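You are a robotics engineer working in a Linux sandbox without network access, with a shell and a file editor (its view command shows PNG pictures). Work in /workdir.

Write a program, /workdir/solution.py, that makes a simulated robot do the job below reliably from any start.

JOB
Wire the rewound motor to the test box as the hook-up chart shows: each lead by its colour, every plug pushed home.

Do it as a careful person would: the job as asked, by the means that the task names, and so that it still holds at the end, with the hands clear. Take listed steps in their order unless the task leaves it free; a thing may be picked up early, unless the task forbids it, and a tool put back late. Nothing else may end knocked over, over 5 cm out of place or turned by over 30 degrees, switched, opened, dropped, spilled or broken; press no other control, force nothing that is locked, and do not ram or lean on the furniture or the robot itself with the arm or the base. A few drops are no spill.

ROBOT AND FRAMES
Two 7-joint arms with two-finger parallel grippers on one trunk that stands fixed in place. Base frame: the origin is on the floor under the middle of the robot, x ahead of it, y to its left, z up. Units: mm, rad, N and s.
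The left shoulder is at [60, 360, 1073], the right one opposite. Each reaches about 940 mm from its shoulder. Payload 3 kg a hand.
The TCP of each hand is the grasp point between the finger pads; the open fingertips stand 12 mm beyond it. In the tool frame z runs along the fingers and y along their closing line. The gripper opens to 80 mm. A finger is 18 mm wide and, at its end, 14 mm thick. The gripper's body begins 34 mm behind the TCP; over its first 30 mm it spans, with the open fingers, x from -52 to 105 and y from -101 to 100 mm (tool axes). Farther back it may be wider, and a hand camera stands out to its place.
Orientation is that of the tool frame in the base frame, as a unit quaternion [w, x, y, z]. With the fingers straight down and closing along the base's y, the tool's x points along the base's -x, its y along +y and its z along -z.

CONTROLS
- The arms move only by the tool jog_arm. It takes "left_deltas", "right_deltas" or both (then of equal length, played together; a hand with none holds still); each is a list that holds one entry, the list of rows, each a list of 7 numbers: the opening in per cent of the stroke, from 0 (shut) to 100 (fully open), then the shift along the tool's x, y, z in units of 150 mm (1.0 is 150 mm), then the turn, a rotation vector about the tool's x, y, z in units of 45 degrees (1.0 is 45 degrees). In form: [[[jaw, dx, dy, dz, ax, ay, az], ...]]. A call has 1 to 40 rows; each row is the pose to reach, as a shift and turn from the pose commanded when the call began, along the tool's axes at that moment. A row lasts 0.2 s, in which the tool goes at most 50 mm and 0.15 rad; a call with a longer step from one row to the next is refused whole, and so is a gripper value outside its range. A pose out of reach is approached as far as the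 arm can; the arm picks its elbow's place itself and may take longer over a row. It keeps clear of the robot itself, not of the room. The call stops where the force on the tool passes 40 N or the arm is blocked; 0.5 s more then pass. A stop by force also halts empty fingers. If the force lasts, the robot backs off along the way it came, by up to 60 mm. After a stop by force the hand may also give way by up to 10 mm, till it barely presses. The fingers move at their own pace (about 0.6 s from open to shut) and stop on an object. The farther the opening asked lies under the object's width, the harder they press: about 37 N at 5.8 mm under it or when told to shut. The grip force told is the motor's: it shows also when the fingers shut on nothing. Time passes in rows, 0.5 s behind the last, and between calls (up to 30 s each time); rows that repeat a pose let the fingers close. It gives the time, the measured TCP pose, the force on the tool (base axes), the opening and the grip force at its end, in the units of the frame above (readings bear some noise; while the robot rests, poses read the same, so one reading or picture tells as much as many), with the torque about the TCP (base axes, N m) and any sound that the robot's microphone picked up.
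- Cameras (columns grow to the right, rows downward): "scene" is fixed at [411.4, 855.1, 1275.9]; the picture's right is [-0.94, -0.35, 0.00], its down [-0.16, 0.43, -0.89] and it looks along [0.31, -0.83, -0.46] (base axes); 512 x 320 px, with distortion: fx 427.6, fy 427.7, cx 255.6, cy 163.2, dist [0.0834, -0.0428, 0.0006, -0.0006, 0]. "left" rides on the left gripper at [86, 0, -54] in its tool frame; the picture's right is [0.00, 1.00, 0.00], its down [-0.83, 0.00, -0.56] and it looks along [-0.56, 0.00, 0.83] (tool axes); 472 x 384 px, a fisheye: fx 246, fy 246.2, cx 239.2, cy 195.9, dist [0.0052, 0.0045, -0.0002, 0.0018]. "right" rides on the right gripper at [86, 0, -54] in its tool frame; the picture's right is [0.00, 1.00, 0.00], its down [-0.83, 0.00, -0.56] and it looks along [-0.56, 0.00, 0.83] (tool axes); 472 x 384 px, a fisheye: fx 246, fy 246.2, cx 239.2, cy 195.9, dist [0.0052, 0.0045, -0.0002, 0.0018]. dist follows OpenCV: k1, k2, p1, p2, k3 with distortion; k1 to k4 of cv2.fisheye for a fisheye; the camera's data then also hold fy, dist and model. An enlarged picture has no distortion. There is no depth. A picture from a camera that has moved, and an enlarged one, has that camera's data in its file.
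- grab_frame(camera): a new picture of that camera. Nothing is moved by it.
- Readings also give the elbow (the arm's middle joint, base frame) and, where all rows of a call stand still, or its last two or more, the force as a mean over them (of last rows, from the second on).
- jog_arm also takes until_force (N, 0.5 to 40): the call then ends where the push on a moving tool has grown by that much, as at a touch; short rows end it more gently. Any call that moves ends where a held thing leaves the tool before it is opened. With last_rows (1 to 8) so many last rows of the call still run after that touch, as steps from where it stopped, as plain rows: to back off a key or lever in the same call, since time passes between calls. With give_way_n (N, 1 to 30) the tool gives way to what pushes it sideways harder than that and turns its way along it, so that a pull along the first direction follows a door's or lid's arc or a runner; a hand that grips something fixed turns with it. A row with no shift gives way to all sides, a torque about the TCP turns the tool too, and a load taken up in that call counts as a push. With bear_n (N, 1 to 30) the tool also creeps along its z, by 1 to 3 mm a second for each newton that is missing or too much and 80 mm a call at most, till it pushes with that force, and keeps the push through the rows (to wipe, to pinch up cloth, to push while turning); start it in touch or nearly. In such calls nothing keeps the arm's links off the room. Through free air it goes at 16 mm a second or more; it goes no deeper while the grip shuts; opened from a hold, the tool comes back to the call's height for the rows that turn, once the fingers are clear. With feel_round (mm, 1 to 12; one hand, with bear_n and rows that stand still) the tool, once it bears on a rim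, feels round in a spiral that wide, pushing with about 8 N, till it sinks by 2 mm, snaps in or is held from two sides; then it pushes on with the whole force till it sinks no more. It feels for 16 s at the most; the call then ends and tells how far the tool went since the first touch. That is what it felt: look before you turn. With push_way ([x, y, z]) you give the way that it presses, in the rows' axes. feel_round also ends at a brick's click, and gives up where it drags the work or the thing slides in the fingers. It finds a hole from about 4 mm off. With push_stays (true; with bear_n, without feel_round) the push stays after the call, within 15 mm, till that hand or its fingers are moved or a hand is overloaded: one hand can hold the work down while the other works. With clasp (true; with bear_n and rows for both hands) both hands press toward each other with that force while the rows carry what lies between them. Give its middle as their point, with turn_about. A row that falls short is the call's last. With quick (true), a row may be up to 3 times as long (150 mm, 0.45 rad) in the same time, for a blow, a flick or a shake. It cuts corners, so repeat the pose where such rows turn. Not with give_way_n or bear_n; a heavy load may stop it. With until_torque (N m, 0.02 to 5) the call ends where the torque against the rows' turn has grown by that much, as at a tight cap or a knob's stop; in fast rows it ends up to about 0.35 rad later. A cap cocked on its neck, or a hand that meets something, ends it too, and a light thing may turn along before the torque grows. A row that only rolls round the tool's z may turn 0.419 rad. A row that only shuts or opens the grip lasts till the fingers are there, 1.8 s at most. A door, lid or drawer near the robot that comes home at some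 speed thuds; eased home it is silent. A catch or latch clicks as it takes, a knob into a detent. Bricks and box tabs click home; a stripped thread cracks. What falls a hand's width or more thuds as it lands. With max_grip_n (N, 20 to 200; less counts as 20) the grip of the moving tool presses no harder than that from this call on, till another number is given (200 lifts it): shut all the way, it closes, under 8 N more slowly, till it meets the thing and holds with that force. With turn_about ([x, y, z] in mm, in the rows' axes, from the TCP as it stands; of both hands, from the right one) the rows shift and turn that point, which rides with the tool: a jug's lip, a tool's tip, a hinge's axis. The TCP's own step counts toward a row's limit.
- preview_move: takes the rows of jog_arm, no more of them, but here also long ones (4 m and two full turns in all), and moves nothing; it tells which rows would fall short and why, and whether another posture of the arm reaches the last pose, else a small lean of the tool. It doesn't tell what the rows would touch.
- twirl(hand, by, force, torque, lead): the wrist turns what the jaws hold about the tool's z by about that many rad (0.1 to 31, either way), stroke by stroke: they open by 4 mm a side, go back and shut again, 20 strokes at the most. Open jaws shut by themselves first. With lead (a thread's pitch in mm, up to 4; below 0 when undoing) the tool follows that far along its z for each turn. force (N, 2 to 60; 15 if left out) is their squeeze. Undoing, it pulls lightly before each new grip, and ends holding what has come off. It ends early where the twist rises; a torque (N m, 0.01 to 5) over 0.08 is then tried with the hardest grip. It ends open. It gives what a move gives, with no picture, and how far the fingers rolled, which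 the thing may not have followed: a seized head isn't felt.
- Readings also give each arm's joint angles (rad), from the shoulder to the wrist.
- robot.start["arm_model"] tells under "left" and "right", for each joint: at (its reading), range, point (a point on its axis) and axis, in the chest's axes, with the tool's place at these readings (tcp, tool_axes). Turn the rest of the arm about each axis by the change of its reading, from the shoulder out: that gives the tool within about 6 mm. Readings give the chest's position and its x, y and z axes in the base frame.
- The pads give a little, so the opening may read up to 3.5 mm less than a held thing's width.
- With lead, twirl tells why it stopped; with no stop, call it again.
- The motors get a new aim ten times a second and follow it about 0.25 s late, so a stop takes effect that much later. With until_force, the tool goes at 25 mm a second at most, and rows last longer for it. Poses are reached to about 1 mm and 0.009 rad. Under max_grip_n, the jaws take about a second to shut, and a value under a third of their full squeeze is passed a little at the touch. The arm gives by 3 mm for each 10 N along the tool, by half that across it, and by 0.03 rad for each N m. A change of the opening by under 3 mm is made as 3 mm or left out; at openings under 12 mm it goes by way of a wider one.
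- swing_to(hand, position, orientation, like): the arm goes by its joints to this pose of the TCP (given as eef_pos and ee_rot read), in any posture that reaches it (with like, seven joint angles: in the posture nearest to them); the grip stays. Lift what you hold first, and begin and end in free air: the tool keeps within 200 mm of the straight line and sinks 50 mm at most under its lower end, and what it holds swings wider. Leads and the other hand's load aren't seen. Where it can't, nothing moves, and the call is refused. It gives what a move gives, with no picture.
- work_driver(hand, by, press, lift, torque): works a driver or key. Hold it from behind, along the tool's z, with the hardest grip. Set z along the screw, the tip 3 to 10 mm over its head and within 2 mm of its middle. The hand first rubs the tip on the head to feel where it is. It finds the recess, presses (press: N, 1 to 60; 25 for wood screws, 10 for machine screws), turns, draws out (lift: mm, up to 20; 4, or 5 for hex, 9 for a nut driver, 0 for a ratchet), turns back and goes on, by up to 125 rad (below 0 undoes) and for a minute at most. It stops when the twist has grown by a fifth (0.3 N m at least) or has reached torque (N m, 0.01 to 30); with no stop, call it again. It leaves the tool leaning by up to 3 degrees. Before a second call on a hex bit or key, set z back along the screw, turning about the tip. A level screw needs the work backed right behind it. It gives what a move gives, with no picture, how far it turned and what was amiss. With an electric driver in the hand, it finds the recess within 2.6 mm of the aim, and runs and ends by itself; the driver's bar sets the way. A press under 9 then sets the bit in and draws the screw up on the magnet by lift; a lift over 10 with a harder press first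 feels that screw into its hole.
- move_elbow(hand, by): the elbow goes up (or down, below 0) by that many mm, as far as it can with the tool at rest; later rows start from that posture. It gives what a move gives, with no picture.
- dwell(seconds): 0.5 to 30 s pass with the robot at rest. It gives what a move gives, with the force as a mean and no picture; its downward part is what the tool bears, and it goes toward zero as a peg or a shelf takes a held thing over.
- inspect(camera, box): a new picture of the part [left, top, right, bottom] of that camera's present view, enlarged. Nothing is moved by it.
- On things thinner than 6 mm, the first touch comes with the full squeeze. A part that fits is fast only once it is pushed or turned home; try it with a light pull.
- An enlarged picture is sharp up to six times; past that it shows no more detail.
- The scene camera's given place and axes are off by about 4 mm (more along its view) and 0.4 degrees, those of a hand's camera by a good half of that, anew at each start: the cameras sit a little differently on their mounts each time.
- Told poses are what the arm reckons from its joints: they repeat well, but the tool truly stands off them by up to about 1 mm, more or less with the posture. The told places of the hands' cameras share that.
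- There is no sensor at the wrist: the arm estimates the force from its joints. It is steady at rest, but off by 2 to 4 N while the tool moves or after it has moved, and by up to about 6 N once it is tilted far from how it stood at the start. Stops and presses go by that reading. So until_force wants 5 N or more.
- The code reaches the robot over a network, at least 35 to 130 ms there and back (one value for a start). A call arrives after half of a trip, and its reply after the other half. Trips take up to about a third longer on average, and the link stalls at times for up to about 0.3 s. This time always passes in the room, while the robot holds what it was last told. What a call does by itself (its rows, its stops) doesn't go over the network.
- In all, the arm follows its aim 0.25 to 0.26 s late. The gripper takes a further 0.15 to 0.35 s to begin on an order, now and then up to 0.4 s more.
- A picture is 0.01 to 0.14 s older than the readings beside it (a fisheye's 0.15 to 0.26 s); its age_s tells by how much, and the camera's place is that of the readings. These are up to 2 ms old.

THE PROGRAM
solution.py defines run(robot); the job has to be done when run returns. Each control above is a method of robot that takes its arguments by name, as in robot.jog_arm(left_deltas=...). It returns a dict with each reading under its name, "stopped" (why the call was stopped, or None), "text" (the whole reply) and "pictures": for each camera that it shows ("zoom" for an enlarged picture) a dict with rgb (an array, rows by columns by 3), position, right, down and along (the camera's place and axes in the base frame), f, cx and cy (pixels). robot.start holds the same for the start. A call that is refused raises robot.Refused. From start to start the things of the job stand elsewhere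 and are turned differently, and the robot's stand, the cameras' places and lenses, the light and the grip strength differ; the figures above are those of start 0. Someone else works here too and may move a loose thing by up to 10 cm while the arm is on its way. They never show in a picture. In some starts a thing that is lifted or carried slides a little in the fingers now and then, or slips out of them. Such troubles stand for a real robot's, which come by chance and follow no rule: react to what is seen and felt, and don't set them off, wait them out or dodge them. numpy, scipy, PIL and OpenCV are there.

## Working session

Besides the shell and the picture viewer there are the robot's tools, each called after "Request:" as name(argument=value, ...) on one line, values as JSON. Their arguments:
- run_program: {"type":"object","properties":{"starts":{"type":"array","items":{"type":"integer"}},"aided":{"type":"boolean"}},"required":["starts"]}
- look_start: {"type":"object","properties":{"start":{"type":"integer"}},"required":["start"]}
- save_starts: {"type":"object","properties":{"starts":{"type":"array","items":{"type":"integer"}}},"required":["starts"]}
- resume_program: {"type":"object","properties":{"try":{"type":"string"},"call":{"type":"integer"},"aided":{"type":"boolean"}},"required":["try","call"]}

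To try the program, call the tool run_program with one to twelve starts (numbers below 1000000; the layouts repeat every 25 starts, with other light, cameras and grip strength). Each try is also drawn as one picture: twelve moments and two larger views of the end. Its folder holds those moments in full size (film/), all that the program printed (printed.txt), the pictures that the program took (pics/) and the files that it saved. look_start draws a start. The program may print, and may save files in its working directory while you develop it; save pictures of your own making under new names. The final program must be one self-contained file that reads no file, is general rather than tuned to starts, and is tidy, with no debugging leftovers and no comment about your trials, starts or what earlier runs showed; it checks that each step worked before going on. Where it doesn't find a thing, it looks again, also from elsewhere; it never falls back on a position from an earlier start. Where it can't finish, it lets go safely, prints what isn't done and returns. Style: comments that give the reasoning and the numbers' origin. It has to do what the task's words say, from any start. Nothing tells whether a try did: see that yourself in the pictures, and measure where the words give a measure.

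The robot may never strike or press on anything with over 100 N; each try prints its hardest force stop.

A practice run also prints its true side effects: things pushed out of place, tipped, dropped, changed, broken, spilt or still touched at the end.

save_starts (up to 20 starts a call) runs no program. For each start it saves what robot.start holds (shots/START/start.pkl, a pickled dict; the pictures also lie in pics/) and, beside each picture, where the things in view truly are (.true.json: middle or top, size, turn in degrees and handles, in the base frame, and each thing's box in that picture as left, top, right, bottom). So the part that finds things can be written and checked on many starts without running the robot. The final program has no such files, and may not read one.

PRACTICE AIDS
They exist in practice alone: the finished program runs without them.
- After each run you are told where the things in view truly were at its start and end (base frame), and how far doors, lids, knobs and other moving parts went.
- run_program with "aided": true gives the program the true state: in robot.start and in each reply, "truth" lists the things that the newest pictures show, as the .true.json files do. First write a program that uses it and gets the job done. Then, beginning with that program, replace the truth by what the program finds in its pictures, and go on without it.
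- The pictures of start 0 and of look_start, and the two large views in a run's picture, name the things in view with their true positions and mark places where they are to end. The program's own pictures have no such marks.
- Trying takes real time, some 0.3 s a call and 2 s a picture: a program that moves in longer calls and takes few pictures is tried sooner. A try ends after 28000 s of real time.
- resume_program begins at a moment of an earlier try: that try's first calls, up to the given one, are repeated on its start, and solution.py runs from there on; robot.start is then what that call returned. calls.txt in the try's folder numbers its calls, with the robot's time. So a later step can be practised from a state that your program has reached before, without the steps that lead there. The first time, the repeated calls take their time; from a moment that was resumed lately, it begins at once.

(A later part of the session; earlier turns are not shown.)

```bash
cd /workdir/dev && wc -l src/*.py && cat src/h_job.py
```

```text
   220 src/a_geo.py
   241 src/b_arm.py
   144 src/c_bench.py
    82 src/c_chart.py
   159 src/d_plugs.py
    85 src/e_fine.py
    65 src/f_grips.py
   298 src/g_insert.py
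   525 src/h_job.py
    18 src/z_run.py
  1837 total


# ---------------------------------------------------------------- the job

SCAN_BOX = (104, 0, 374, 270)       # the part of a hand's picture that its fingers leave free
# These follow from the lead's length, and from how its stiff cable arches.
HANG = 305.0                        # from the TCP that holds one plug to the tip of the other, as it hangs
SPAN = 340.0                        # a loose plug can lie no farther than this from its seated partner
SHEDDING = 470.0                    # lifted this high, a lead lets go of one that it was hooked into
LANDING = 350.0                     # from the motor's socket to where the hanging plug is to touch down
# How far from that socket it comes to lie, and the best way there (degrees from straight ahead), for the
# middle sockets and those farther out. Beyond the box's end the cable arches wider; the last two ways part.
RESTING = ((228, 110), (168, 114), (150, 96))


class Job:
    def __init__(self, robot):
        self.hands = self.left, self.right = Hand(robot, "left"), Hand(robot, "right")
        self.failures = Trouble, robot.Refused
        self.bench = None
        self.columns = None         # by colour and row: the socket that the chart names
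        self.last_seen = {}         # by colour: where a loose plug lay
        self.sides = {}             # by colour: on which side the second plug is to wait, 1 left or -1 right
        self.pluggings = {}         # by colour and row: how the plug was put in
        self.misses = []            # picks that failed: the plug's place and the tool's frame
        self.pushed = []            # colour and row, for each time that a plug was brought to its socket
        self.laid = []              # colour and place, for each time that a plug was laid down
        self.way_back = {}          # by hand: the step that puts down what it has taken

    # ------------------------------------------------------------ looking round

    def find_bench(self):
        """Finds the boxes and the chart. Gives the words beside the sockets."""
        left, right = self.hands
        left.line((600, 330, 1010), DOWN, step=45)      # out of the other hand's way
        for x, y in ((660, -70), (700, -150), (620, 20)):
            right.line((x, y, 1020), DOWN, step=45, hold=1, jaw=80)
            view = right.look()
            origin, yaw, fit = find_sockets(view, 760)
            if fit > 0.7:
                break
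        else:
            raise Trouble("the two socket boxes are not in sight")
        labels = read_labels(right.zoom(origin + SOCKETS @ turn(Z, yaw).T - 20 * X, 22), origin, yaw)
        # The picture gives the height to 4 mm only; a touch beside the test box's sockets tells it exactly.
        right.line(origin - 22 * X + 45 * Z, jaw=0)
        right.line(right.aim - 28 * Z)
        touched = not right.line(right.aim - 20 * Z, step=2, until_force=6)
        top = right.p[2] - 13.6         # so far the shut fingertips stand beyond the TCP
        log("touch", top, "seen", origin)  #DBG
        right.line(right.aim + 60 * Z)
        if not touched or abs(top - origin[2]) > 9:
            raise Trouble("the test box is not where it seemed to be")
        self.bench = left.bench = right.bench = view.bench = Bench(level(origin) + top * Z, yaw)
        self.park(right)
        left.line(self.bench.origin + (60, 200, 260), hold=1, step=45, jaw=80)
        self.bench.find_chart([view, left.look()])
        return labels

    def study_chart(self, labels):
        """Reads the chart from about 300 mm before its foot; if that leaves a doubt, from elsewhere."""
        for x, y in ((0, 0), (-50, 0), (-20, -100), (-20, 100), (-110, 0), (50, 0)):
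            for view in self.scan(self.bench.chart_foot + (285 + x, y, 0), tilts=(-38,)):
                columns = read_chart(view, labels)
                if columns:
                    return columns
        raise Trouble("the chart could not be read")

    def survey(self):
        """Finds out what is to be done, and where the leads lie."""
        self.columns = self.study_chart(self.find_bench())
        print("The chart asks for " + "; ".join(
            f"{colour} from {self.socket_name(colour, TEST)} to {self.socket_name(colour, MOTOR)}" for colour in COLOURS)
            + " (counted from the left).")
        for side in (1, -1):
            views = self.scan(self.bench.origin + (70, side * 260, -BOX_HEIGHT))
            for colour in set(COLOURS) - set(self.last_seen):
                plugs = [plug for plug in find_plugs(self.bench, views, colour) if plug.score > 0.72]
                log("survey", colour, plugs)  #DBG
                if plugs:
                    self.last_seen[colour] = np.mean([plug.middle for plug in plugs[:2]], 0)
        for colour, (_, col) in self.columns.items():
            # An outer lead is not to cross the others. A middle one has most room where it lies now.
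            socket = self.bench.socket(MOTOR, col)
            self.sides[colour] = self.nearest_first(self.last_seen.get(colour, socket) if col in (2, 3) else socket)[0].sign

    def park(self, hand):
        hand.travel(np.array([480, hand.sign * 480, self.bench.table + 280]), DOWN, 200)

    def make_room(self, hand):
        """One hand works at a time; the other waits high up on its own side."""
        other = self.left if hand is self.right else self.right
        if other.sign * other.p[1] < 400 or other.p[2] < self.bench.table + 200:
            self.park(other)

    def nearest_first(self, point):
        return sorted(self.hands, key=lambda hand: -hand.sign * self.bench.local(point)[1])

    def scan(self, spot, tilts=(15, 0, -20)):
        """Two pictures of the table round a spot, from 320 mm up and 90 mm apart: enough to tell heights by."""
        for tilt in tilts:      # the more the fingers point outward, the farther the camera sees
            R = turn(Y, tilt) @ DOWN
            # The middle of SCAN_BOX looks 23 degrees off the fingers' direction.
            eye = level(spot) + (self.bench.table + 320) * Z - 320 * np.tan(np.radians(23 - tilt)) * X
            for hand in self.nearest_first(spot):
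                first, second = (eye - R @ CAMERA + way * (X + hand.sign * Y) for way in (32, -32))
                if hand.posture(second, R, spare=30) is not None and hand.posture(first, R, spare=20) is not None:
                    self.make_room(hand)
                    hand.travel(first, R, 200)
                    hand.line(jaw=80, hold=2)
                    views = [hand.look(SCAN_BOX)]
                    hand.line(second, hold=1)
                    views.append(hand.look(SCAN_BOX))
                    self.bench.note_leads(views)
                    return views
        return []

    def search(self, colour, find, sure):
        """Looks for a colour where it was last seen, then all over the table, till a find scores `sure`.

        Gives the pictures with the clearest find, and all that was found in them.
        """
        bench = self.bench
        spots = [bench.origin + (x, y, -BOX_HEIGHT)
                 for x, y in ((60, 260), (60, -260), (30, 0), (180, 30), (60, 520), (60, -520))]
        if colour in self.last_seen:
            spots = [self.last_seen[colour]] + sorted(spots, key=lambda spot: norm(spot - self.last_seen[colour]))
        best, result = 0, ([], [])
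        for spot in spots:
            if best < sure and self.within_reach_of_cable(colour, spot):
                views = self.scan(spot)
                found = find(bench, views, colour) if views else []
                found = [plug for plug in found if self.within_reach_of_cable(colour, plug.middle)]
                log("search", colour, spot, found)  #DBG
                if found and found[0].score > best:
                    best, result = found[0].score, (views, found)
                    self.last_seen[colour] = found[0].middle
        return result

    def within_reach_of_cable(self, colour, point):
        return all(norm(point - self.bench.socket(row, self.columns[colour][row])) < SPAN
                   for row in (TEST, MOTOR) if self.seated(colour, row))

    def seated(self, colour, row):
        return self.bench.plugged[row, self.columns[colour][row]]

    def home(self, colour, row):
        return self.seated(colour, row) and self.pluggings[colour, row][0].home

    # ------------------------------------------------------------ planning

    def reaches(self, hand, plug, grip):
        """The posture in which the hand takes a plug so, if there is one and the way down to it is free."""
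        p, R = grip.pose(plug, self.bench.floor(plug.middle))
        if all(fits(self.bench, p + rise * Z, R, grip.opening + 6, 4) for rise in (0, 25, 50)):
            if hand.posture(p + 90 * Z, R, roll=grip.roll) is not None:
                return hand.posture(p, R, roll=grip.roll)

    def choose_grip(self, hand, plugs, grips, views, clutter):
        """The plainest way for a hand to take one of the plugs: plug and grip, or None.

        Leads may cover the share `clutter` of the strip that a finger sweeps; a cable covers a fifth, a plug half.
        The costs are scaled so that a cable under a finger, a miss and 25 degrees of skew each count about 1.
        """
        def cost(plug, grip):
            p, R = grip.pose(plug, self.bench.floor(plug.middle))
            points = p + np.array([(x, side * y, FINGERTIP - 3) for x in (-8, -4, 0, 4, 8) for side in (-1, 1)
                                   for y in np.linspace(4, grip.opening / 2 + 15, 12)]) @ R.T
            off = norm(np.cross(points - plug.middle, plug.axis))
            # What covers a place in only one picture is a cable in the air.
            seen = [np.min([view.sample(view.likeness(colour), points) for view in views], 0)
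                    * (colour != plug.colour or off > 12) for colour in COLOURS]
            covered = 2 * np.max(seen, 0)[off > 7].mean()
            # After a miss, another plug is preferred; else another turn of the hand, or a narrower opening.
            tried = sum(grip.opening / 20 + (norm(rotvec(R.T @ R_then)) < 0.1)
                        for at, R_then in self.misses if norm(at - plug.middle) < 12)
            doubt = 5 * (1 - plug.score) + 4 * abs(plug.axis[2])
            return grip.cost + 6 * covered + 1 - abs(R[2, 2]) + doubt + tried if covered < clutter else np.inf

        best, choice = np.inf, None
        for least, plug, grip in sorted(((cost(p, g), p, g) for p in plugs for g in grips), key=lambda option: option[0]):
            q = self.reaches(hand, plug, grip) if least < best - 0.3 else None
            if q is not None and least + 0.5 * hand.strain(q) < best:
                best, choice = least + 0.5 * hand.strain(q), (plug, grip)
        return choice

    def choose_hand(self, colour, row, grip):
        """The hand that is to plug in, if possible the one on the lead's side; and which way it leans as it does.

        That is toward the robot, and to its shoulder if it must.
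        """
        col = self.columns[colour][row]
        for hand in self.hands[::self.sides[colour]]:
            for yaw in ((19, 10, 0, 30, 40) if row == MOTOR else (0, 10, 19)):
                lean = heading(180 - hand.sign * yaw)
                R = upright(grip.axis, lean)
                p = self.bench.socket(row, col) + (grip.reach - 6) * Z + 9 * lean
                if fits(self.bench, p, R, 12, 0, (row, col)) and hand.posture(p, R, spare=25) is not None:
                    return hand, lean
        raise Trouble(f"no hand gets at {self.socket_name(colour, row)}")

    def staleness(self, colour, spots):
        """How often the lead was laid at about these spots before; that can't have served, or it would be done."""
        return sum(norm(spots - spot) < 32 for lead, spot in self.laid if lead == colour)

    def resting_places(self, colour, trailed):
        """Places for a lead's second plug while its first is in the motor's socket; the best first."""
        bench, col, side = self.bench, self.columns[colour][MOTOR], self.sides[colour]
        nearest, liked = RESTING[int(abs(col - 2.5))]
        # The ways lie between the chart and the table's front edge. Put down by hand, the plug can lie farther out.
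        spread = (np.arange(80, 121, 4.0), nearest) if trailed else (np.arange(80, 137, 4.0), range(max(nearest, 200), 290, 20))
        angles, distances = (values.ravel() for values in np.meshgrid(*spread))
        ways = heading(side * angles)
        spots = level(bench.socket(MOTOR, col)) + (bench.table + BODY_RADIUS) * Z + distances[:, None] * ways
        room = bench.free_room(spots[:, None] + ways[:, None] * np.arange(-30, LANDING - nearest, 15)[:, None], colour)
        # Room counts up to what the fingers need beside other leads, and the palm beside fixed things.
        worth = np.minimum(room[:, :5].min(1), 45) + 0.4 * trailed * np.minimum(room, 35).mean(1)
        worth += np.minimum(bench.clearance(spots), 70) - 40 * self.staleness(colour, spots)
        worth -= (1.2 if trailed else 0.6) * np.abs(angles - liked) + 0.2 * distances
        axes = heading(side * (angles + 20 * trailed))      # the arching cable turns a trailed plug
        return [Plug(colour, spots[k], axes[k]) for k in np.argsort(-worth)]

    def open_places(self, colour, near):
        """Places for a plug of a lead that is loose at both ends, well away from the table's edge; roomy, near ones first."""
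        bench = self.bench
        spots = (bench.origin + grid(-30, 151, -460, 461, BODY_RADIUS - BOX_HEIGHT, 30.0)).reshape(-1, 3)
        room = np.minimum(bench.free_room(spots, colour), bench.clearance(spots) - 20)
        order = np.argsort(0.05 * norm(spots - near) - np.minimum(room, 65) + 40 * self.staleness(colour, spots))
        return [Plug(colour, spots[k], heading(yaw)) for k in order if room[k] > 28 for yaw in (-90.0, 90.0, 0.0)]

    def hand_over_places(self, colour, giver):
        """Places on the test box, which both hands reach. A black or white plug would not show on its grey."""
        spots = self.bench.origin + np.array([(-4, giver.sign * y, BODY_RADIUS) for y in (0, 40, 80)])
        return [Plug(colour, spot, heading(-80.0 * giver.sign)) for spot in spots
                if colour in HUES and not self.staleness(colour, spot)]

    def carrying_frame(self, hand, p):
        """How the hand carries a lead to p: with its fingers down, or pointing outward if it must reach far."""
        frames = [turn(Z, -0.8 * hand.sign * lean) @ turn(Y, -lean) @ DOWN for lean in (0, 15, 25, 35, 44)]
        return next((R for R in frames if hand.posture(p, R, spare=0) is not None), frames[-1])

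    # ------------------------------------------------------------ picking and putting down
< truncated lines 255-272 >
...l_force=12)
            if moved < 3 and k > 0:
                break
        # The fingertips go down onto the table. The force is only an estimate, so one stop may be a false one.
        for _ in range(2):
            if hand.line(p - 1.5 * Z, R, step=2, until_force=8) or hand.p[2] < p[2] + 1:
                break
        if hand.p[2] > p[2] + (2.5 if firmly else 6):
            raise Trouble(f"something lies under the fingers beside the {plug.colour} plug")
        hand.grip(0)
        log("   gripped", hand.width, "z", hand.p[2] - p[2], hand.q)  #DBG
        if not (on_body(hand) if plug.probes is PLUG_PROBES else 1 < hand.width < 5):       # a cable is 4 mm thick
            hand.grip(grip.opening)
            raise Trouble(f"the fingers did not close on the {plug.colour} lead alone")
        self.way_back[hand] = partial(self.put_down, hand, plug, grip)
        axis = unit(plug.axis @ hand.R * (1, 0, 1)) if grip.skew == 0 else grip.axis
        tip = ((plug.at(grip.reach) - hand.p) @ hand.R + grip.reach * axis) * (1, 0, 1)
        log("   prior", tip, axis)  #DBG
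        return tip, axis

    def put_down(self, hand, place, grip):
        p, R = grip.pose(place, self.bench.floor(place.middle))
        # In the leaning grip the lead is loose at its other end, and can pass over the loops of the others.
        hand.travel(p + 20 * Z, R, LOOP_HEIGHT if grip.angle == LEANING.angle else 110, grip.roll)
        hand.line(p + 1.5 * Z, step=4, until_force=8)
        hand.grip(24)
        self.note_laid(place.colour, place.middle)

    def note_laid(self, colour, spot):
        self.last_seen[colour] = spot
        self.laid.append((colour, spot))

    def recover(self):
        """After a step that failed: what a hand holds goes back to the table, or else down where it is."""
        for hand in self.hands:
            if hand.holds() and hand in self.way_back:
                with suppress(*self.failures):
                    self.way_back[hand]()
            if hand.holds():
                hand.line(level(hand.aim) + (self.bench.table + 20) * Z, step=5, until_force=8)
            if hand.jaw == 0:
                hand.grip(24)

    def gather(self, hand, colour):
        """Carries the held plug over the loose one, which would catch on other leads if it were dragged."""
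        p = level(self.last_seen[colour]) + (self.bench.table + LOOP_HEIGHT) * Z
        hand.travel(p, self.carrying_frame(hand, p + (SHEDDING - LOOP_HEIGHT) * Z), 130)

    def trail(self, plugging, colour):
        """Carries the first plug to the motor's box so that the second comes to lie where it can be taken."""
        hand, bench, taker = plugging.hand, self.bench, self.choose_hand(colour, TEST, SQUARE)[0]
        places = self.resting_places(colour, trailed=True)
        place = next((place for place in places
                      if any(self.reaches(taker, place, grip) is not None for grip in SQUARE.variants(30)[::2])), places[0])
        way = unit(level(place.middle - plugging.socket))
        self.note_laid(colour, place.middle)
        hand.rise(bench.table + SHEDDING)
        # The cable leaves the hand on its far side, and hangs about 55 mm beyond the TCP; from a leaning hand, less low.
        landing = level(plugging.socket) + LANDING * way + (bench.table + HANG) * Z
        R_high = self.carrying_frame(hand, landing - 55 * X + 30 * Z)
        landing += 55 * unit(level(R_high[:, 0])) - 35 * norm(level(R_high[:, 2])) * Z
        hand.travel(landing + 30 * Z, R_high, LOOP_HEIGHT)
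        # Let down slowly, the swinging plug first touches at the middle of its swing, and stays there.
        # Then it is tipped over, and dragged the last way, which lines it up. The lower the hand
        # stays, the farther from the boxes the plug is left; so it passes in front of the seated plugs.
        R, before = plugging.attitude(), plugging.socket - 28 * X
        low = plugging.free_height(before + 170 * way, before + 14 * Z, R)
        end = level(before) + low * Z - R @ plugging.tip
        log("   rest", place, "way", np.degrees(np.arctan2(way[1], way[0])), "lean", np.degrees(np.arccos(-R_high[2, 2])))  #DBG
        for p, R_there, step in ((landing - 30 * Z - 20 * way, R_high, 3), (end + 170 * way, R, 18), (end, R, 15)):
            if not hand.line(p, R_there, step):
                raise Trouble(f"the hand was stopped as it carried the {colour} lead")
        log("   trailed", hand.p - end, hand.q)  #DBG

    def draw_out(self, hand, colour, grip):
        """Lifts a held lead and lays it straight beside the boxes; let down on the spot, it might slide off the table."""
        bench, out = self.bench, hand.sign * Y
        lanes = bench.origin + grid(-30, 121, 180, 571, BODY_RADIUS - BOX_HEIGHT, 15.0) * (1, hand.sign, 1)
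        room = np.minimum(bench.free_room(lanes, colour), 45)
        # The hanging plug is dragged the first 60 mm of its lane, and will be taken there.
        for lane in lanes[np.argsort(40 * self.staleness(colour, lanes[:, 4]) - room.mean(1) - room[:, 2:7].min(1))]:
            end, R = grip.pose(Plug(colour, lane[-1], out), bench.table)
            landing = lane[0] + 55 * out + HANG * Z
            if all(hand.posture(p, R, roll=grip.roll) is not None for p in (landing + 30 * Z, end)):
                break
        log("   draw out", lane[4])  #DBG
        self.gather(hand, colour)
        hand.travel(landing + 30 * Z, R, HANG + 60, grip.roll)
        if hand.line(landing - 30 * Z + 20 * out, step=3) and hand.line(end + 50 * (Z - out), step=12):
            hand.line(end + 6 * Z, step=5, until_force=8)
            hand.grip(24)
        if hand.holds():
            raise Trouble(f"the hand was stopped as it carried the {colour} lead")
        self.note_laid(colour, lane[4])

    # ------------------------------------------------------------ the steps for one lead

    def seat(self, plugging, colour):
        """Carries a held plug to its socket and pushes it home."""
        for _ in range(2):      # carried anew, its own cable falls another way
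            if plugging.row == TEST:
                R = plugging.attitude()
                plugging.hand.travel(plugging.socket + 70 * Z - 15 * X - R @ plugging.tip, R, 110)
            else:
                if plugging.last_pose:      # it has been in the socket already
                    self.gather(plugging.hand, colour)
                self.trail(plugging, colour)
            self.pushed.append((colour, plugging.row))
            if plugging.run(attempt=self.pushed.count(self.pushed[-1])):
                return
        raise Trouble("the plug did not go home")

    def plug_in(self, hand, plug, grip, row, lean):
        plugging = Plugging(hand, row, self.columns[plug.colour][row], lean, *self.pick(hand, plug, grip, firmly=True))
        # Should the plug have to be put down again, it is laid so that its cable runs straight.
        if row == MOTOR:
            self.way_back[hand] = partial(self.draw_out, hand, plug.colour, LEANING)
        else:
            places = self.resting_places(plug.colour, trailed=False)
            place = next((place for place in places if self.reaches(hand, place, SQUARE) is not None), plug)
            self.way_back[hand] = partial(self.put_down, hand, place, SQUARE)
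        self.pluggings[plug.colour, row] = plugging, self.way_back[hand]
        self.seat(plugging, plug.colour)

    def pull_out(self, colour, row):
        plugging, way_back = self.pluggings[colour, row]
        hand, self.way_back = plugging.hand, {}
        self.make_room(hand)
        plugging.undo()
        hand.rise(hand.aim[2] + plugging.depth() + 50)      # over the seated plugs
        # Another lead's loop may have been shut in behind the plug, so the hand leaves gently.
        if not hand.line(hand.aim + 130 * unit(level(self.last_seen[colour] - hand.p)), step=5, until_force=12):
            raise Trouble("a cable is caught between the fingers")
        self.way_back[hand] = way_back
        return plugging

    def fetch_by_cable(self, colour):
        """Neither plug can be taken: the lead is lifted by its cable and drawn out."""
        views, stretches = self.search(colour, find_cable, 0.4)
        stretches += [Plug(colour, s.middle, -s.axis, s.score, s.probes) for s in stretches]
        for hand in self.nearest_first(stretches[0].middle) if stretches else ():
            choice = self.choose_grip(hand, stretches, CABLE_GRIPS, views, 0.5)
            if choice:
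                self.pick(hand, *choice)
                self.draw_out(hand, colour, SQUARE)
                return
        raise Lost("no part of it is in sight and within reach")

    def move(self, hand, plug, grip, taker, wanted):
        """Lays a plug where the `taker` can take it with the `wanted` grip; tells if there is such a place."""
        straight = Grip(grip.angle, grip.reach)
        if self.seated(plug.colour, MOTOR):
            places = self.resting_places(plug.colour, trailed=False)
        else:
            places = self.hand_over_places(plug.colour, hand) * (hand is not taker) + self.open_places(plug.colour, plug.middle)
        for place in places:
            if self.reaches(taker, place, wanted) is not None and self.reaches(hand, place, straight) is not None:
                log("   move to", place)  #DBG
                self.pick(hand, plug, grip)
                self.put_down(hand, place, straight)
                return True
        return False

    def make_handy(self, colour, plugs, views, taker, wanted):
        """None of the plugs can be taken as it lies: one is moved, or else the whole lead."""
        for hand in self.nearest_first(plugs[0].middle) if plugs else ():
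            choice = self.choose_grip(hand, plugs, ANY_GRIPS, views, 0.35)
            if choice and self.move(hand, *choice, taker, wanted):
                return
        if self.seated(colour, MOTOR):      # the first plug comes out again, and the lead is trailed another way
            log("   lay again", colour)  #DBG
            self.seat(self.pull_out(colour, MOTOR), colour)
        else:
            self.fetch_by_cable(colour)

    def advance(self, colour, finish):
        """One step with a lead; tells if it is done.

        Without `finish`, it is done when it is in the motor's box and its other plug lies ready to be taken.
        """
        if self.seated(colour, TEST) and not self.seated(colour, MOTOR):        # that end has come out: the lead is begun anew
            self.draw_out(self.pull_out(colour, TEST).hand, colour, SQUARE)
        for row in (TEST, MOTOR):
            if self.seated(colour, row) and not self.home(colour, row):         # it had to be left standing in its socket
                hand = self.pull_out(colour, row).hand
                self.way_back[hand]()
        if self.seated(colour, TEST):
            return True
        row, wanted = (TEST, SQUARE) if self.seated(colour, MOTOR) else (MOTOR, LEANING)
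        log("=====", colour, row, finish)  #DBG
        hand, lean = self.choose_hand(colour, row, wanted)
        views, plugs = self.search(colour, find_plugs, 0.74)
        # Two plugs that lie against each other share their misses.
        missed = {plug: sum(norm(at - plug.middle) < 25 for at, _ in self.misses) for plug in plugs}
        choice = self.choose_grip(hand, [plug for plug in plugs if missed[plug] < 2], wanted.variants(30), views, 0.13)
        if choice and row == TEST and not finish:
            log("   ready", hand.side, choice)  #DBG
            return True
        if choice:
            self.plug_in(hand, *choice, row, lean)
        else:
            self.make_handy(colour, [plug for plug in plugs if missed[plug] < 3], views, hand, wanted)
        self.misses.clear()     # the leads lie differently now
        return self.seated(colour, TEST)

    # ------------------------------------------------------------ the whole job

    def work_on(self, colour, finish):
        for _ in range(7):
            try:
                if self.advance(colour, finish):
                    return
            except self.failures as trouble:
                print(f"With the {colour} lead, {trouble}.")
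                self.recover()
                if isinstance(trouble, Lost):
                    return

    def wire(self):
        """From the middle outward, so that the hand never passes a seated plug's cable on its way in.

        A finished lead falls into a loop toward the side that it came from, and would cover the motor's
        outer sockets. So the four outer leads go into the motor's box first, and are finished from the top down.
        """
        leads = sorted(COLOURS, key=lambda colour: abs(self.columns[colour][MOTOR] - 2.4))
        for group in (leads[:2], leads[2:]):
            for colour in group:
                if not self.home(colour, MOTOR):
                    self.work_on(colour, finish=False)
            for colour in 2 * group[::-1]:      # a plug that lay against another is free at its second turn
                self.work_on(colour, finish=True)

    def check(self):
        """Tells if each socket still holds its plug. The look is aslant: from above, a black plug is like a bare collar."""
        bench = self.bench
        views = self.scan(bench.origin + (80, 0, -BOX_HEIGHT), tilts=(-12,))
        bare = np.array([[[emptiness(view, bench.socket(row, col)) for col in range(6)] for row in (TEST, MOTOR)]
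                         for view in views])
        log("check", bare[0].ravel(), bare[1].ravel(), [hand.heard.count("pop") for hand in self.hands])  #DBG
        # A cable may hide a collar in one picture. But a plug pops as it comes out; if none did, both must agree.
        popped = any("pop" in hand.heard for hand in self.hands)
        bench.plugged &= (bare.max(0) if popped else bare.min(0)) < 0.7
        return not self.missing()

    def clear_hands(self):
        """Puts down what is still held, and takes both hands away."""
        if self.bench is None:      # then they are still high up and empty
            return
        for step in (self.recover, lambda: self.park(self.left), lambda: self.park(self.right)):
            try:
                step()
            except self.failures as trouble:
                print(f"As the hands were cleared, {trouble}.")

    def socket_name(self, colour, row):
        return f"{('test', 'motor')[row]} socket {self.columns[colour][row] + 1}"

    def missing(self):
        return [f"the {colour} lead in {self.socket_name(colour, row)}" for colour in COLOURS for row in (TEST, MOTOR)
                if not self.home(colour, row)]

    def report(self):
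        if not self.columns:
            print("Not done: no lead is plugged in, since the boxes and the chart were not made out.")
        else:
            print("Not done: " + ", ".join(self.missing()) + "." if self.missing() else "All twelve plugs have snapped home.")
```

```bash
cd /workdir/dev && sed -n 250,275p src/h_job.py; cat src/g_insert.py src/z_run.py
```

```text
        self.make_room(hand)
        hand.jaw = grip.opening
        hand.travel(p + 50 * Z, R, 200, grip.roll)
        for k in range(3):      # close up, the aim is set right; and someone may have moved the plug meanwhile
            seen = refit_plug(hand.zoom([plug.at(-15), plug.at(75)], 15), plug, floor)
            log("   close", seen)  #DBG
            if seen.score < (0.45 if k else 0.6):
                raise Trouble(f"the {plug.colour} plug is not where it was seen")
            moved, plug = norm(seen.middle - plug.middle), seen
            p, R = grip.pose(plug, floor)
            hand.line(p + 14 * Z, R, step=5, hold=1, until_force=12)
            if moved < 3 and k > 0:
                break
        # The fingertips go down onto the table. The force is only an estimate, so one stop may be a false one.
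        for _ in range(2):
            if hand.line(p - 1.5 * Z, R, step=2, until_force=8) or hand.p[2] < p[2] + 1:
                break
        if hand.p[2] > p[2] + (2.5 if firmly else 6):
            raise Trouble(f"something lies under the fingers beside the {plug.colour} plug")
        hand.grip(0)
        log("   gripped", hand.width, "z", hand.p[2] - p[2], hand.q)  #DBG
        if not (on_body(hand) if plug.probes is PLUG_PROBES else 1 < hand.width < 5):       # a cable is 4 mm thick
            hand.grip(grip.opening)
            raise Trouble(f"the fingers did not close on the {plug.colour} lead alone")
        self.way_back[hand] = partial(self.put_down, hand, plug, grip)
        axis = unit(plug.axis @ hand.R * (1, 0, 1)) if grip.skew == 0 else grip.axis


# ---------------------------------------------------------------- from the fingers into a socket

# Where to try (along the view, across it). A pin finds its hole from 0.8 mm off, and the
# pictures leave more doubt along the view.
POKE_STEP = 1.15
POKES = [(POKE_STEP * k, 0) for k in (0, -1, 1, -2, 2, -3, -4, 3)] + [(-0.6, 1), (0.6, -1), (-0.6, -1), (0.6, 1)]
CLEAR = 0.5         # a collar that looks less clear from every side has a cable lying on it
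GIVE = 0.62         # mm that the outstretched arm and the pads yield for each newton
# Pushes, as force and sway. Push fits take up to about 25 N, and the pads begin to slide at 28.
PUSHES = [(14, 0), (18, 0), (20, 1), (22, 2), (24, 3), (26, 4), (26, 5), (27, 3), (27, 4)]
SHOULDER_PUSHES = [(16, 2), (20, 4), (24, 4), (27, 3), (30, 3)]
PULLS = [(-12, 0), (-17, 1), (-21, 2), (-25, 3), (-28, 4)]


class Plugging:
    """A hand that holds a plug, and the socket that the plug belongs in."""

    def __init__(self, hand, row, col, lean, tip, axis):
        self.hand, self.bench = hand, hand.bench
        self.row, self.col, self.socket = row, col, hand.bench.socket(row, col)
        self.lean, self.side = lean, np.cross(Z, lean)
        # Pushed up, the arm yields outward too, by a fifth as much, and would tilt the plug; each push leans against that.
        self.way = 0.2 * unit(level(hand.kin.shoulder - self.socket)) - Z
        self.tip, self.axis = tip, axis         # of the plug, in the tool frame
        self.hole, self.rest_force = self.socket, hand.force
        self.last_pose, self.home = None, False

    def pin(self):
        return self.hand.p + self.hand.R @ self.tip

    def depth(self):
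        return self.hole[2] - self.pin()[2]

    def attitude(self):
        """The tool frame for the way in. Two degrees off upright, the leaning grip's camera clears the test box."""
        return turn(self.side, -2 * (self.row == MOTOR)) @ upright(self.axis, self.lean)

    def rel(self, p):  #DBG
        return np.array([p @ self.lean, p @ self.side, p[2]])  #DBG

    def free_height(self, start, end, R):
        """The lowest height, from that of `end` up, at which the pin can go level from `start` to `end`."""
        way = end + np.linspace(0, 1, 12)[:, None] * level(start - end)
        for rise in (0, 8, 16, 30, 45, 60):
            if all(fits(self.bench, at - R @ self.tip, R, 12, 3) and self.bench.clearance(at) > 6 for at in way + rise * Z):
                break
        return end[2] + rise

    def glide(self, target, R, hold=0):
        """Takes the pin's tip level to a place, over whatever stands between."""
        hand = self.hand
        start = hand.aim + hand.aim_R @ self.tip
        z = self.free_height(start, target, R)
        for at in (level(start) + max(z, start[2]) * Z, level(target) + z * Z, target):
            p = at - R @ self.tip
            if norm(p - hand.aim) > 0.1 and not hand.line(p, R, hold=hold * (norm(at - target) < 0.1)):
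                raise Trouble("the hand was stopped on its way to the socket")

    def glimpse(self):
        if not on_body(self.hand):
            raise Trouble("the plug has slipped in the fingers")
        return self.hand.look(box_round(np.array([self.tip + 8 * self.axis, self.tip - 60 * self.axis]), 12))

    def see_plug(self, tilt):
        """Measures how the plug sits in the fingers, against three backgrounds; it may have turned by about `tilt`."""
        start, R = self.pin(), self.attitude()
        views = [self.glimpse()]
        for back, way in ((7, 1), (14, -1)):
            self.glide(start + back * self.lean + 5 * way * self.side, turn(Z, 5 * way) @ R)
            views.append(self.glimpse())
        # The camera sits about 2.5 mm off on its mount, and lengthwise the pick adds as much.
        self.tip, self.axis = measure_held(views, self.tip, self.axis, (3.5, 1.2, 2.5, tilt, 1.0))
        if self.attitude()[2, 2] > 0.12:        # with the fingers pointing up by 7 degrees, the wrist nears the table
            raise Trouble("the plug sits too far aslant in the fingers")

    def see_hole(self, R):
        """The socket as the camera that sees the plug sees it, so that the camera's own errors cancel.

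        Gives its middle, how clear its collar is, and the camera's place.
        """
        # Under a square grip the plug itself hides the hole from lower down.
        over = self.socket + (14 if self.row == MOTOR else 28) * Z
        looks = []
        for aside, up in ((0, 0), (14, 6), (-14, 6), (0, 24)):      # a cable may hang in the way
            self.glide(over + aside * self.side + up * Z, R, hold=2)
            view = self.hand.zoom(self.socket, 39)
            looks.append((*measure_socket(view, self.socket), view.eye))
            log("   socket", self.rel(looks[-1][0] - self.socket), "clear", looks[-1][1])  #DBG
            if looks[-1][1] > CLEAR:
                break
        hole, clear, eye = max(looks, key=lambda look: look[1])
        if clear < 0.36:
            raise Trouble("something covers the socket")
        return hole, clear, eye

    def locate_hole(self, side):
        """Finds the hole by sight, and the box's top by a touch on the given side of it."""
        hand, R = self.hand, self.attitude()
        hole, clear, eye = self.see_hole(R)
        self.rest_force = hand.force
        # The picture gives the direction to the hole well, but not its distance. The pin, set
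        # on the collar beside the hole, gives the height at which that direction meets the box.
        beside = level(hole + 4.5 * side * self.side) - R @ self.tip
        if not hand.line(beside + (hole[2] + 8) * Z, step=6):
            raise Trouble("the hand met something over the socket")
        if hand.line(beside + (hole[2] - 20) * Z, step=1, until_force=6):
            raise Trouble("the pin did not meet the box")
        before = self.pin()  #DBG
        # The touch may have pushed the plug back between the pads.
        self.tip, self.axis = measure_held([self.glimpse()], self.tip, self.axis, (2.0, 0.4, 0.5, 0.6, 0.5))
        ray, rise = hole - eye, self.pin()[2] - hole[2]
        shift = level(ray) * rise / ray[2]
        # The collar's size in the picture tells its distance to 3 mm as well. The leaning
        # grip's flat view triples any error of the touch, so there the two are blended.
        self.hole = hole + rise * Z + unit(shift) * min(norm(shift), 3) * (0.7 if self.row == MOTOR else 1)
        has_room = fits(self.bench, hand.p - 4 * Z, hand.R, 12, 0)
        self.sized = hole  #DBG
        log("   hole touch", self.rel(self.hole - hole), "tip moved", self.rel(self.pin() - before), "tilt", self.rel(R @ self.axis), "reach", hand.p[2] - self.socket[2])  #DBG
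        hand.line(level(hand.aim) + (hand.p[2] + 4) * Z, R)
        if not has_room:
            raise Trouble("the plug has shifted so far in the fingers that the hand would meet a box")
        if clear < CLEAR:
            self.sweep()

    def find_hole(self):
        """Pokes till the pin sinks in; gives how far off that was along the view, or None.

        In a miss the arm yields the last 5.5 mm of the stroke, which is a push of 9 N.
        """
        hand, R = self.hand, self.attitude()
        top = 0
        for deep, side in POKES:
            spot = self.hole + deep * self.lean + side * self.side - R @ self.tip
            stroke = [hand.aim - (spot[2] + 4 - hand.aim[2]) * self.way]
            stroke += [spot + down * self.way for down in (-4, -3, -2, -1, 0, 1, 2.5, 4, 5.5)]
            hand.rows([(p, R) for p in stroke], pressing=True)
            if hand.stopped:
                raise Trouble("the hand met something beside the socket")
            # Each miss may shift the plug a little in the pads, so a hit is told from the miss before.
            if self.depth() > top + 2.0:
                log("   poke", deep, side, self.rel(self.pin() - self.hole), self.rel(hand.force - self.rest_force))  #DBG
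                return deep
            top = np.clip(self.depth(), 0, top + 0.4)
            log("    miss", self.rel(self.pin() - self.hole), self.rel(hand.force - self.rest_force))  #DBG
        return None

    def sink(self, off):
        """Slides the pin in as far as it goes freely, 10 mm, and turns the hand up round the plug to make room.

        In the leaning grip the camera would meet the test box. In the square one the palm would, if the plug has slid back;
        or the counterweight, 80 mm behind the TCP, would meet the table if the fingers point upward.
        """
        hand = self.hand
        if self.row == MOTOR:
            angle = max(np.degrees(np.arccos(-hand.aim_R[2, 2])) - STEEP_ANGLE, 0)
        else:
            angle = 12 * (hand.p[2] + self.depth() - PIN - self.socket[2] < max(21, 18 + 80 * hand.aim_R[2, 2]))
        log("   steepen", angle)  #DBG
        pivot = (self.tip - 36 * self.axis) * (1, 0, 1)       # the middle of the pads' hold
        pads = hand.p + hand.R @ pivot
        stem = self.pin() - pads
        # A hole that was found more than one poke off tells of a tilted plug; the hand goes back to right it.
        back = (np.clip(off, -POKE_STEP, POKE_STEP) - off) * self.lean
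        steps = [(turn(self.side, -part * angle), min(3 * part, 1) * back - down * Z)
                 for part, down in ((0.05, 1.5), (0.1, 3), (0.2, 4.5), (0.45, 4.5), (0.7, 4.5), (1, 4.5))]
        hand.rows([(pads + T @ (hand.aim - pads) + shift, T @ hand.aim_R) for T, shift in steps], pressing=True)
        # The hole has kept the plug upright.
        self.tip, self.axis = pivot + stem @ hand.R, unit(-Z @ hand.R * (1, 0, 1))

    def press(self, stages, sound="snap"):
        """Pushes with each (force, sway) in turn; below 0 the force pulls.

        Gives how far the plug went in the two pushes up to the sound, or None if it was not heard.
        The snap comes 3 mm before the end, so the pushes go on while the plug does.
        """
        hand, since = self.hand, len(self.hand.heard)
        depths, leap = [self.depth()] * 2, None
        for force, sway in stages:
            move = GIVE * (force - (hand.force - self.rest_force)[2]) * self.way
            places = [hand.aim + move * s for s in np.linspace(0.2, 1, 5)]
            # A pin that stands a little aslant jams. Swayed to and fro it passes through upright, and goes on.
            places += [places[-1] + sway * (np.sin(a) * self.lean + 0.3 * np.sin(2 * a) * self.side)
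                       for a in np.linspace(0, 2 * np.pi, 17)[1:] if sway]
            hand.rows([(p, hand.aim_R) for p in places], pressing=True)
            log("   press", force, sway, self.rel(self.pin() - self.hole), self.rel(hand.force - self.rest_force), hand.width)  #DBG
            depths.append(self.depth())
            # A pin that is not 6 mm in after a hard, swayed push stands beside the hole; more would tip the plug over.
            # Past the pin's length it is the pads that slide, and the hand would come down on the bench.
            least, most = 6 if force > 21 else -4, PIN + 0.5
            at_end = leap is not None and depths[-1] < depths[-2] + 0.5
            if leap is None and sound in hand.heard[since:]:
                leap, most = depths[-1] - depths[-3], PIN + 3
            if at_end or hand.stopped or not least < depths[-1] < most:
                break
        return leap

    def pull(self):
        """Pulls the plug out of its catch; tells if it came."""
        hand, heard = self.hand, self.hand.heard
        popped = self.press(PULLS, "pop") is not None
        hand.heard = heard          # that pop was meant
        return on_body(hand) and (popped or self.depth() < 2)

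    def sweep(self):
        """Pushes a cable off the socket: the pin spirals outward, just over the box, as far as the next plugs allow."""
        R = self.attitude()
        middle, span = self.hole + 2 * Z - R @ self.tip, np.array([20 if self.row == TEST else 11, 11, 0])
        log("   sweep")  #DBG
        self.hand.line(middle, R, step=4)
        self.hand.rows([(middle + min(a / 720, 1) * span * heading(a), R) for a in range(0, 1170, 30)])
        self.hand.line(self.hand.aim + 8 * Z)
        self.hand.line(middle + 14 * Z)

    def let_go(self):
        """Takes the push off first, so that the arm does not spring on as the fingers open."""
        self.hand.line(self.hand.p, step=5, hold=1, pressing=True)
        self.hand.grip(20)

    def back_off(self):
        self.let_go()
        self.hand.line(self.hand.aim - 45 * self.hand.aim_R[:, 2], step=5, until_force=12)

    def press_on_shoulder(self):
        """For a fit that is tighter than the pads hold: they take the tail and bear on the body. Tells if it snapped."""
        hand = self.hand
        self.let_go()
        R = hand.aim_R
        # The pads' lowest edge is set just over the body's rear face.
        low = np.array([9.0, 0, FINGERTIP]) if self.row == MOTOR else np.array([-9.0, 0, self.tip[2]])
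        stem = level(hand.p + hand.R @ (self.tip * (1, 0, 1))) + self.hole[2] * Z
        hand.line(stem + (BODY_END + 1) * Z - R @ low, hold=1)
        hand.grip(7)
        if hand.line(hand.aim - (PIN + 4) * Z, step=1, until_force=6):
            return False
        hand.grip(0)
        self.tip = low + (-BODY_END * Z) @ R
        return self.press(SHOULDER_PUSHES) is not None

    def lift_out(self):
        hand = self.hand
        hand.line(level(hand.p) + (hand.p[2] + self.depth() + 16) * Z, step=2.5, pressing=True)
        self.bench.plugged[self.row, self.col] = not on_body(hand)

    def push_in(self):
        """Seeks the hole and pushes. Gives the plug's leap at the snap, or None if the pads slid before it came."""
        hand = self.hand
        # A tilt toward the camera hardly shows, so a large one is believed only once the hole has been missed.
        # The second plug's tail is often held up a little by its arching cable.
        for side, tilt in ((1, 1.5 if self.row == MOTOR else 2.8), (-1, 6)):
            self.see_plug(tilt)
            self.locate_hole(side)
            off = self.find_hole()
            if off is not None:
                self.sink(off)
                leap = self.press(PUSHES)
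                log("   DATA", hand.side, self.row, "sized", self.rel(self.pin() - self.sized), "touch", self.rel(self.pin() - self.hole), "leap", leap)  #DBG
                self.last_pose = hand.p + (self.depth() - PIN) * Z, hand.aim_R, self.tip, self.axis
                self.bench.plugged[self.row, self.col] = True
                if leap is not None or (self.depth() > PIN and not hand.stopped):
                    return leap
            self.lift_out()
        raise Trouble("the plug did not go into its socket")

    def run(self, attempt):
        """From near the socket into it; tells if the plug was left in.

        A free plug leaps its last 4 mm. One that stalls, or creeps through the snap, may have a cable under its rim.
        Only after some attempts is the fit itself taken to be that tight.
        """
        leap, fussy = self.push_in(), attempt < 5
        if (attempt < 2 if leap is None else fussy and leap < 3) and self.pull():
            self.lift_out()
            self.sweep()
            return False
        self.home = leap is not None or (self.press_on_shoulder() and not (fussy and self.depth() < PIN - 0.6))
        self.back_off()
        if not self.home:
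            raise Trouble("the plug did not snap home")
        return True

    def undo(self):
        """Takes the plug in the socket as it was last held, and pulls it out."""
        hand = self.hand
        p, R, self.tip, self.axis = self.last_pose
        hand.rise(self.bench.table + TAUT_HEIGHT)
        hand.grip(0)        # open fingers would come down astride a cable
        hand.travel(p - 45 * R[:, 2], R, LOOP_HEIGHT)
        hand.grip(20)
        hand.line(p + 2 * R[:, 2], step=4, until_force=10)
        self.rest_force = hand.force
        hand.grip(0)
        self.tip = (self.hole - PIN * Z - hand.p) @ hand.R
        if not (on_body(hand) and self.pull()):
            self.back_off()
            raise Trouble("the plug would not come out again")
        self.bench.plugged[self.row, self.col] = self.home = False


def run(robot):
    job = Job(robot)
    for _ in range(3):      # each round takes up what the one before has left undone
        try:
            if not job.last_seen:
                job.survey()
            job.wire()
            if job.check():
                break
        except Exception as trouble:        # whatever it is, the hands are to end empty and clear
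            print(f"The work was held up: {trouble}.")
            import traceback; traceback.print_exc()  #DBG
            job.clear_hands()
    job.clear_hands()
    job.report()
    log('DONE', job.bench.plugged.sum(), job.bench.plugged.astype(int).tolist(), job.left.time, job.right.time)  #DBG
```

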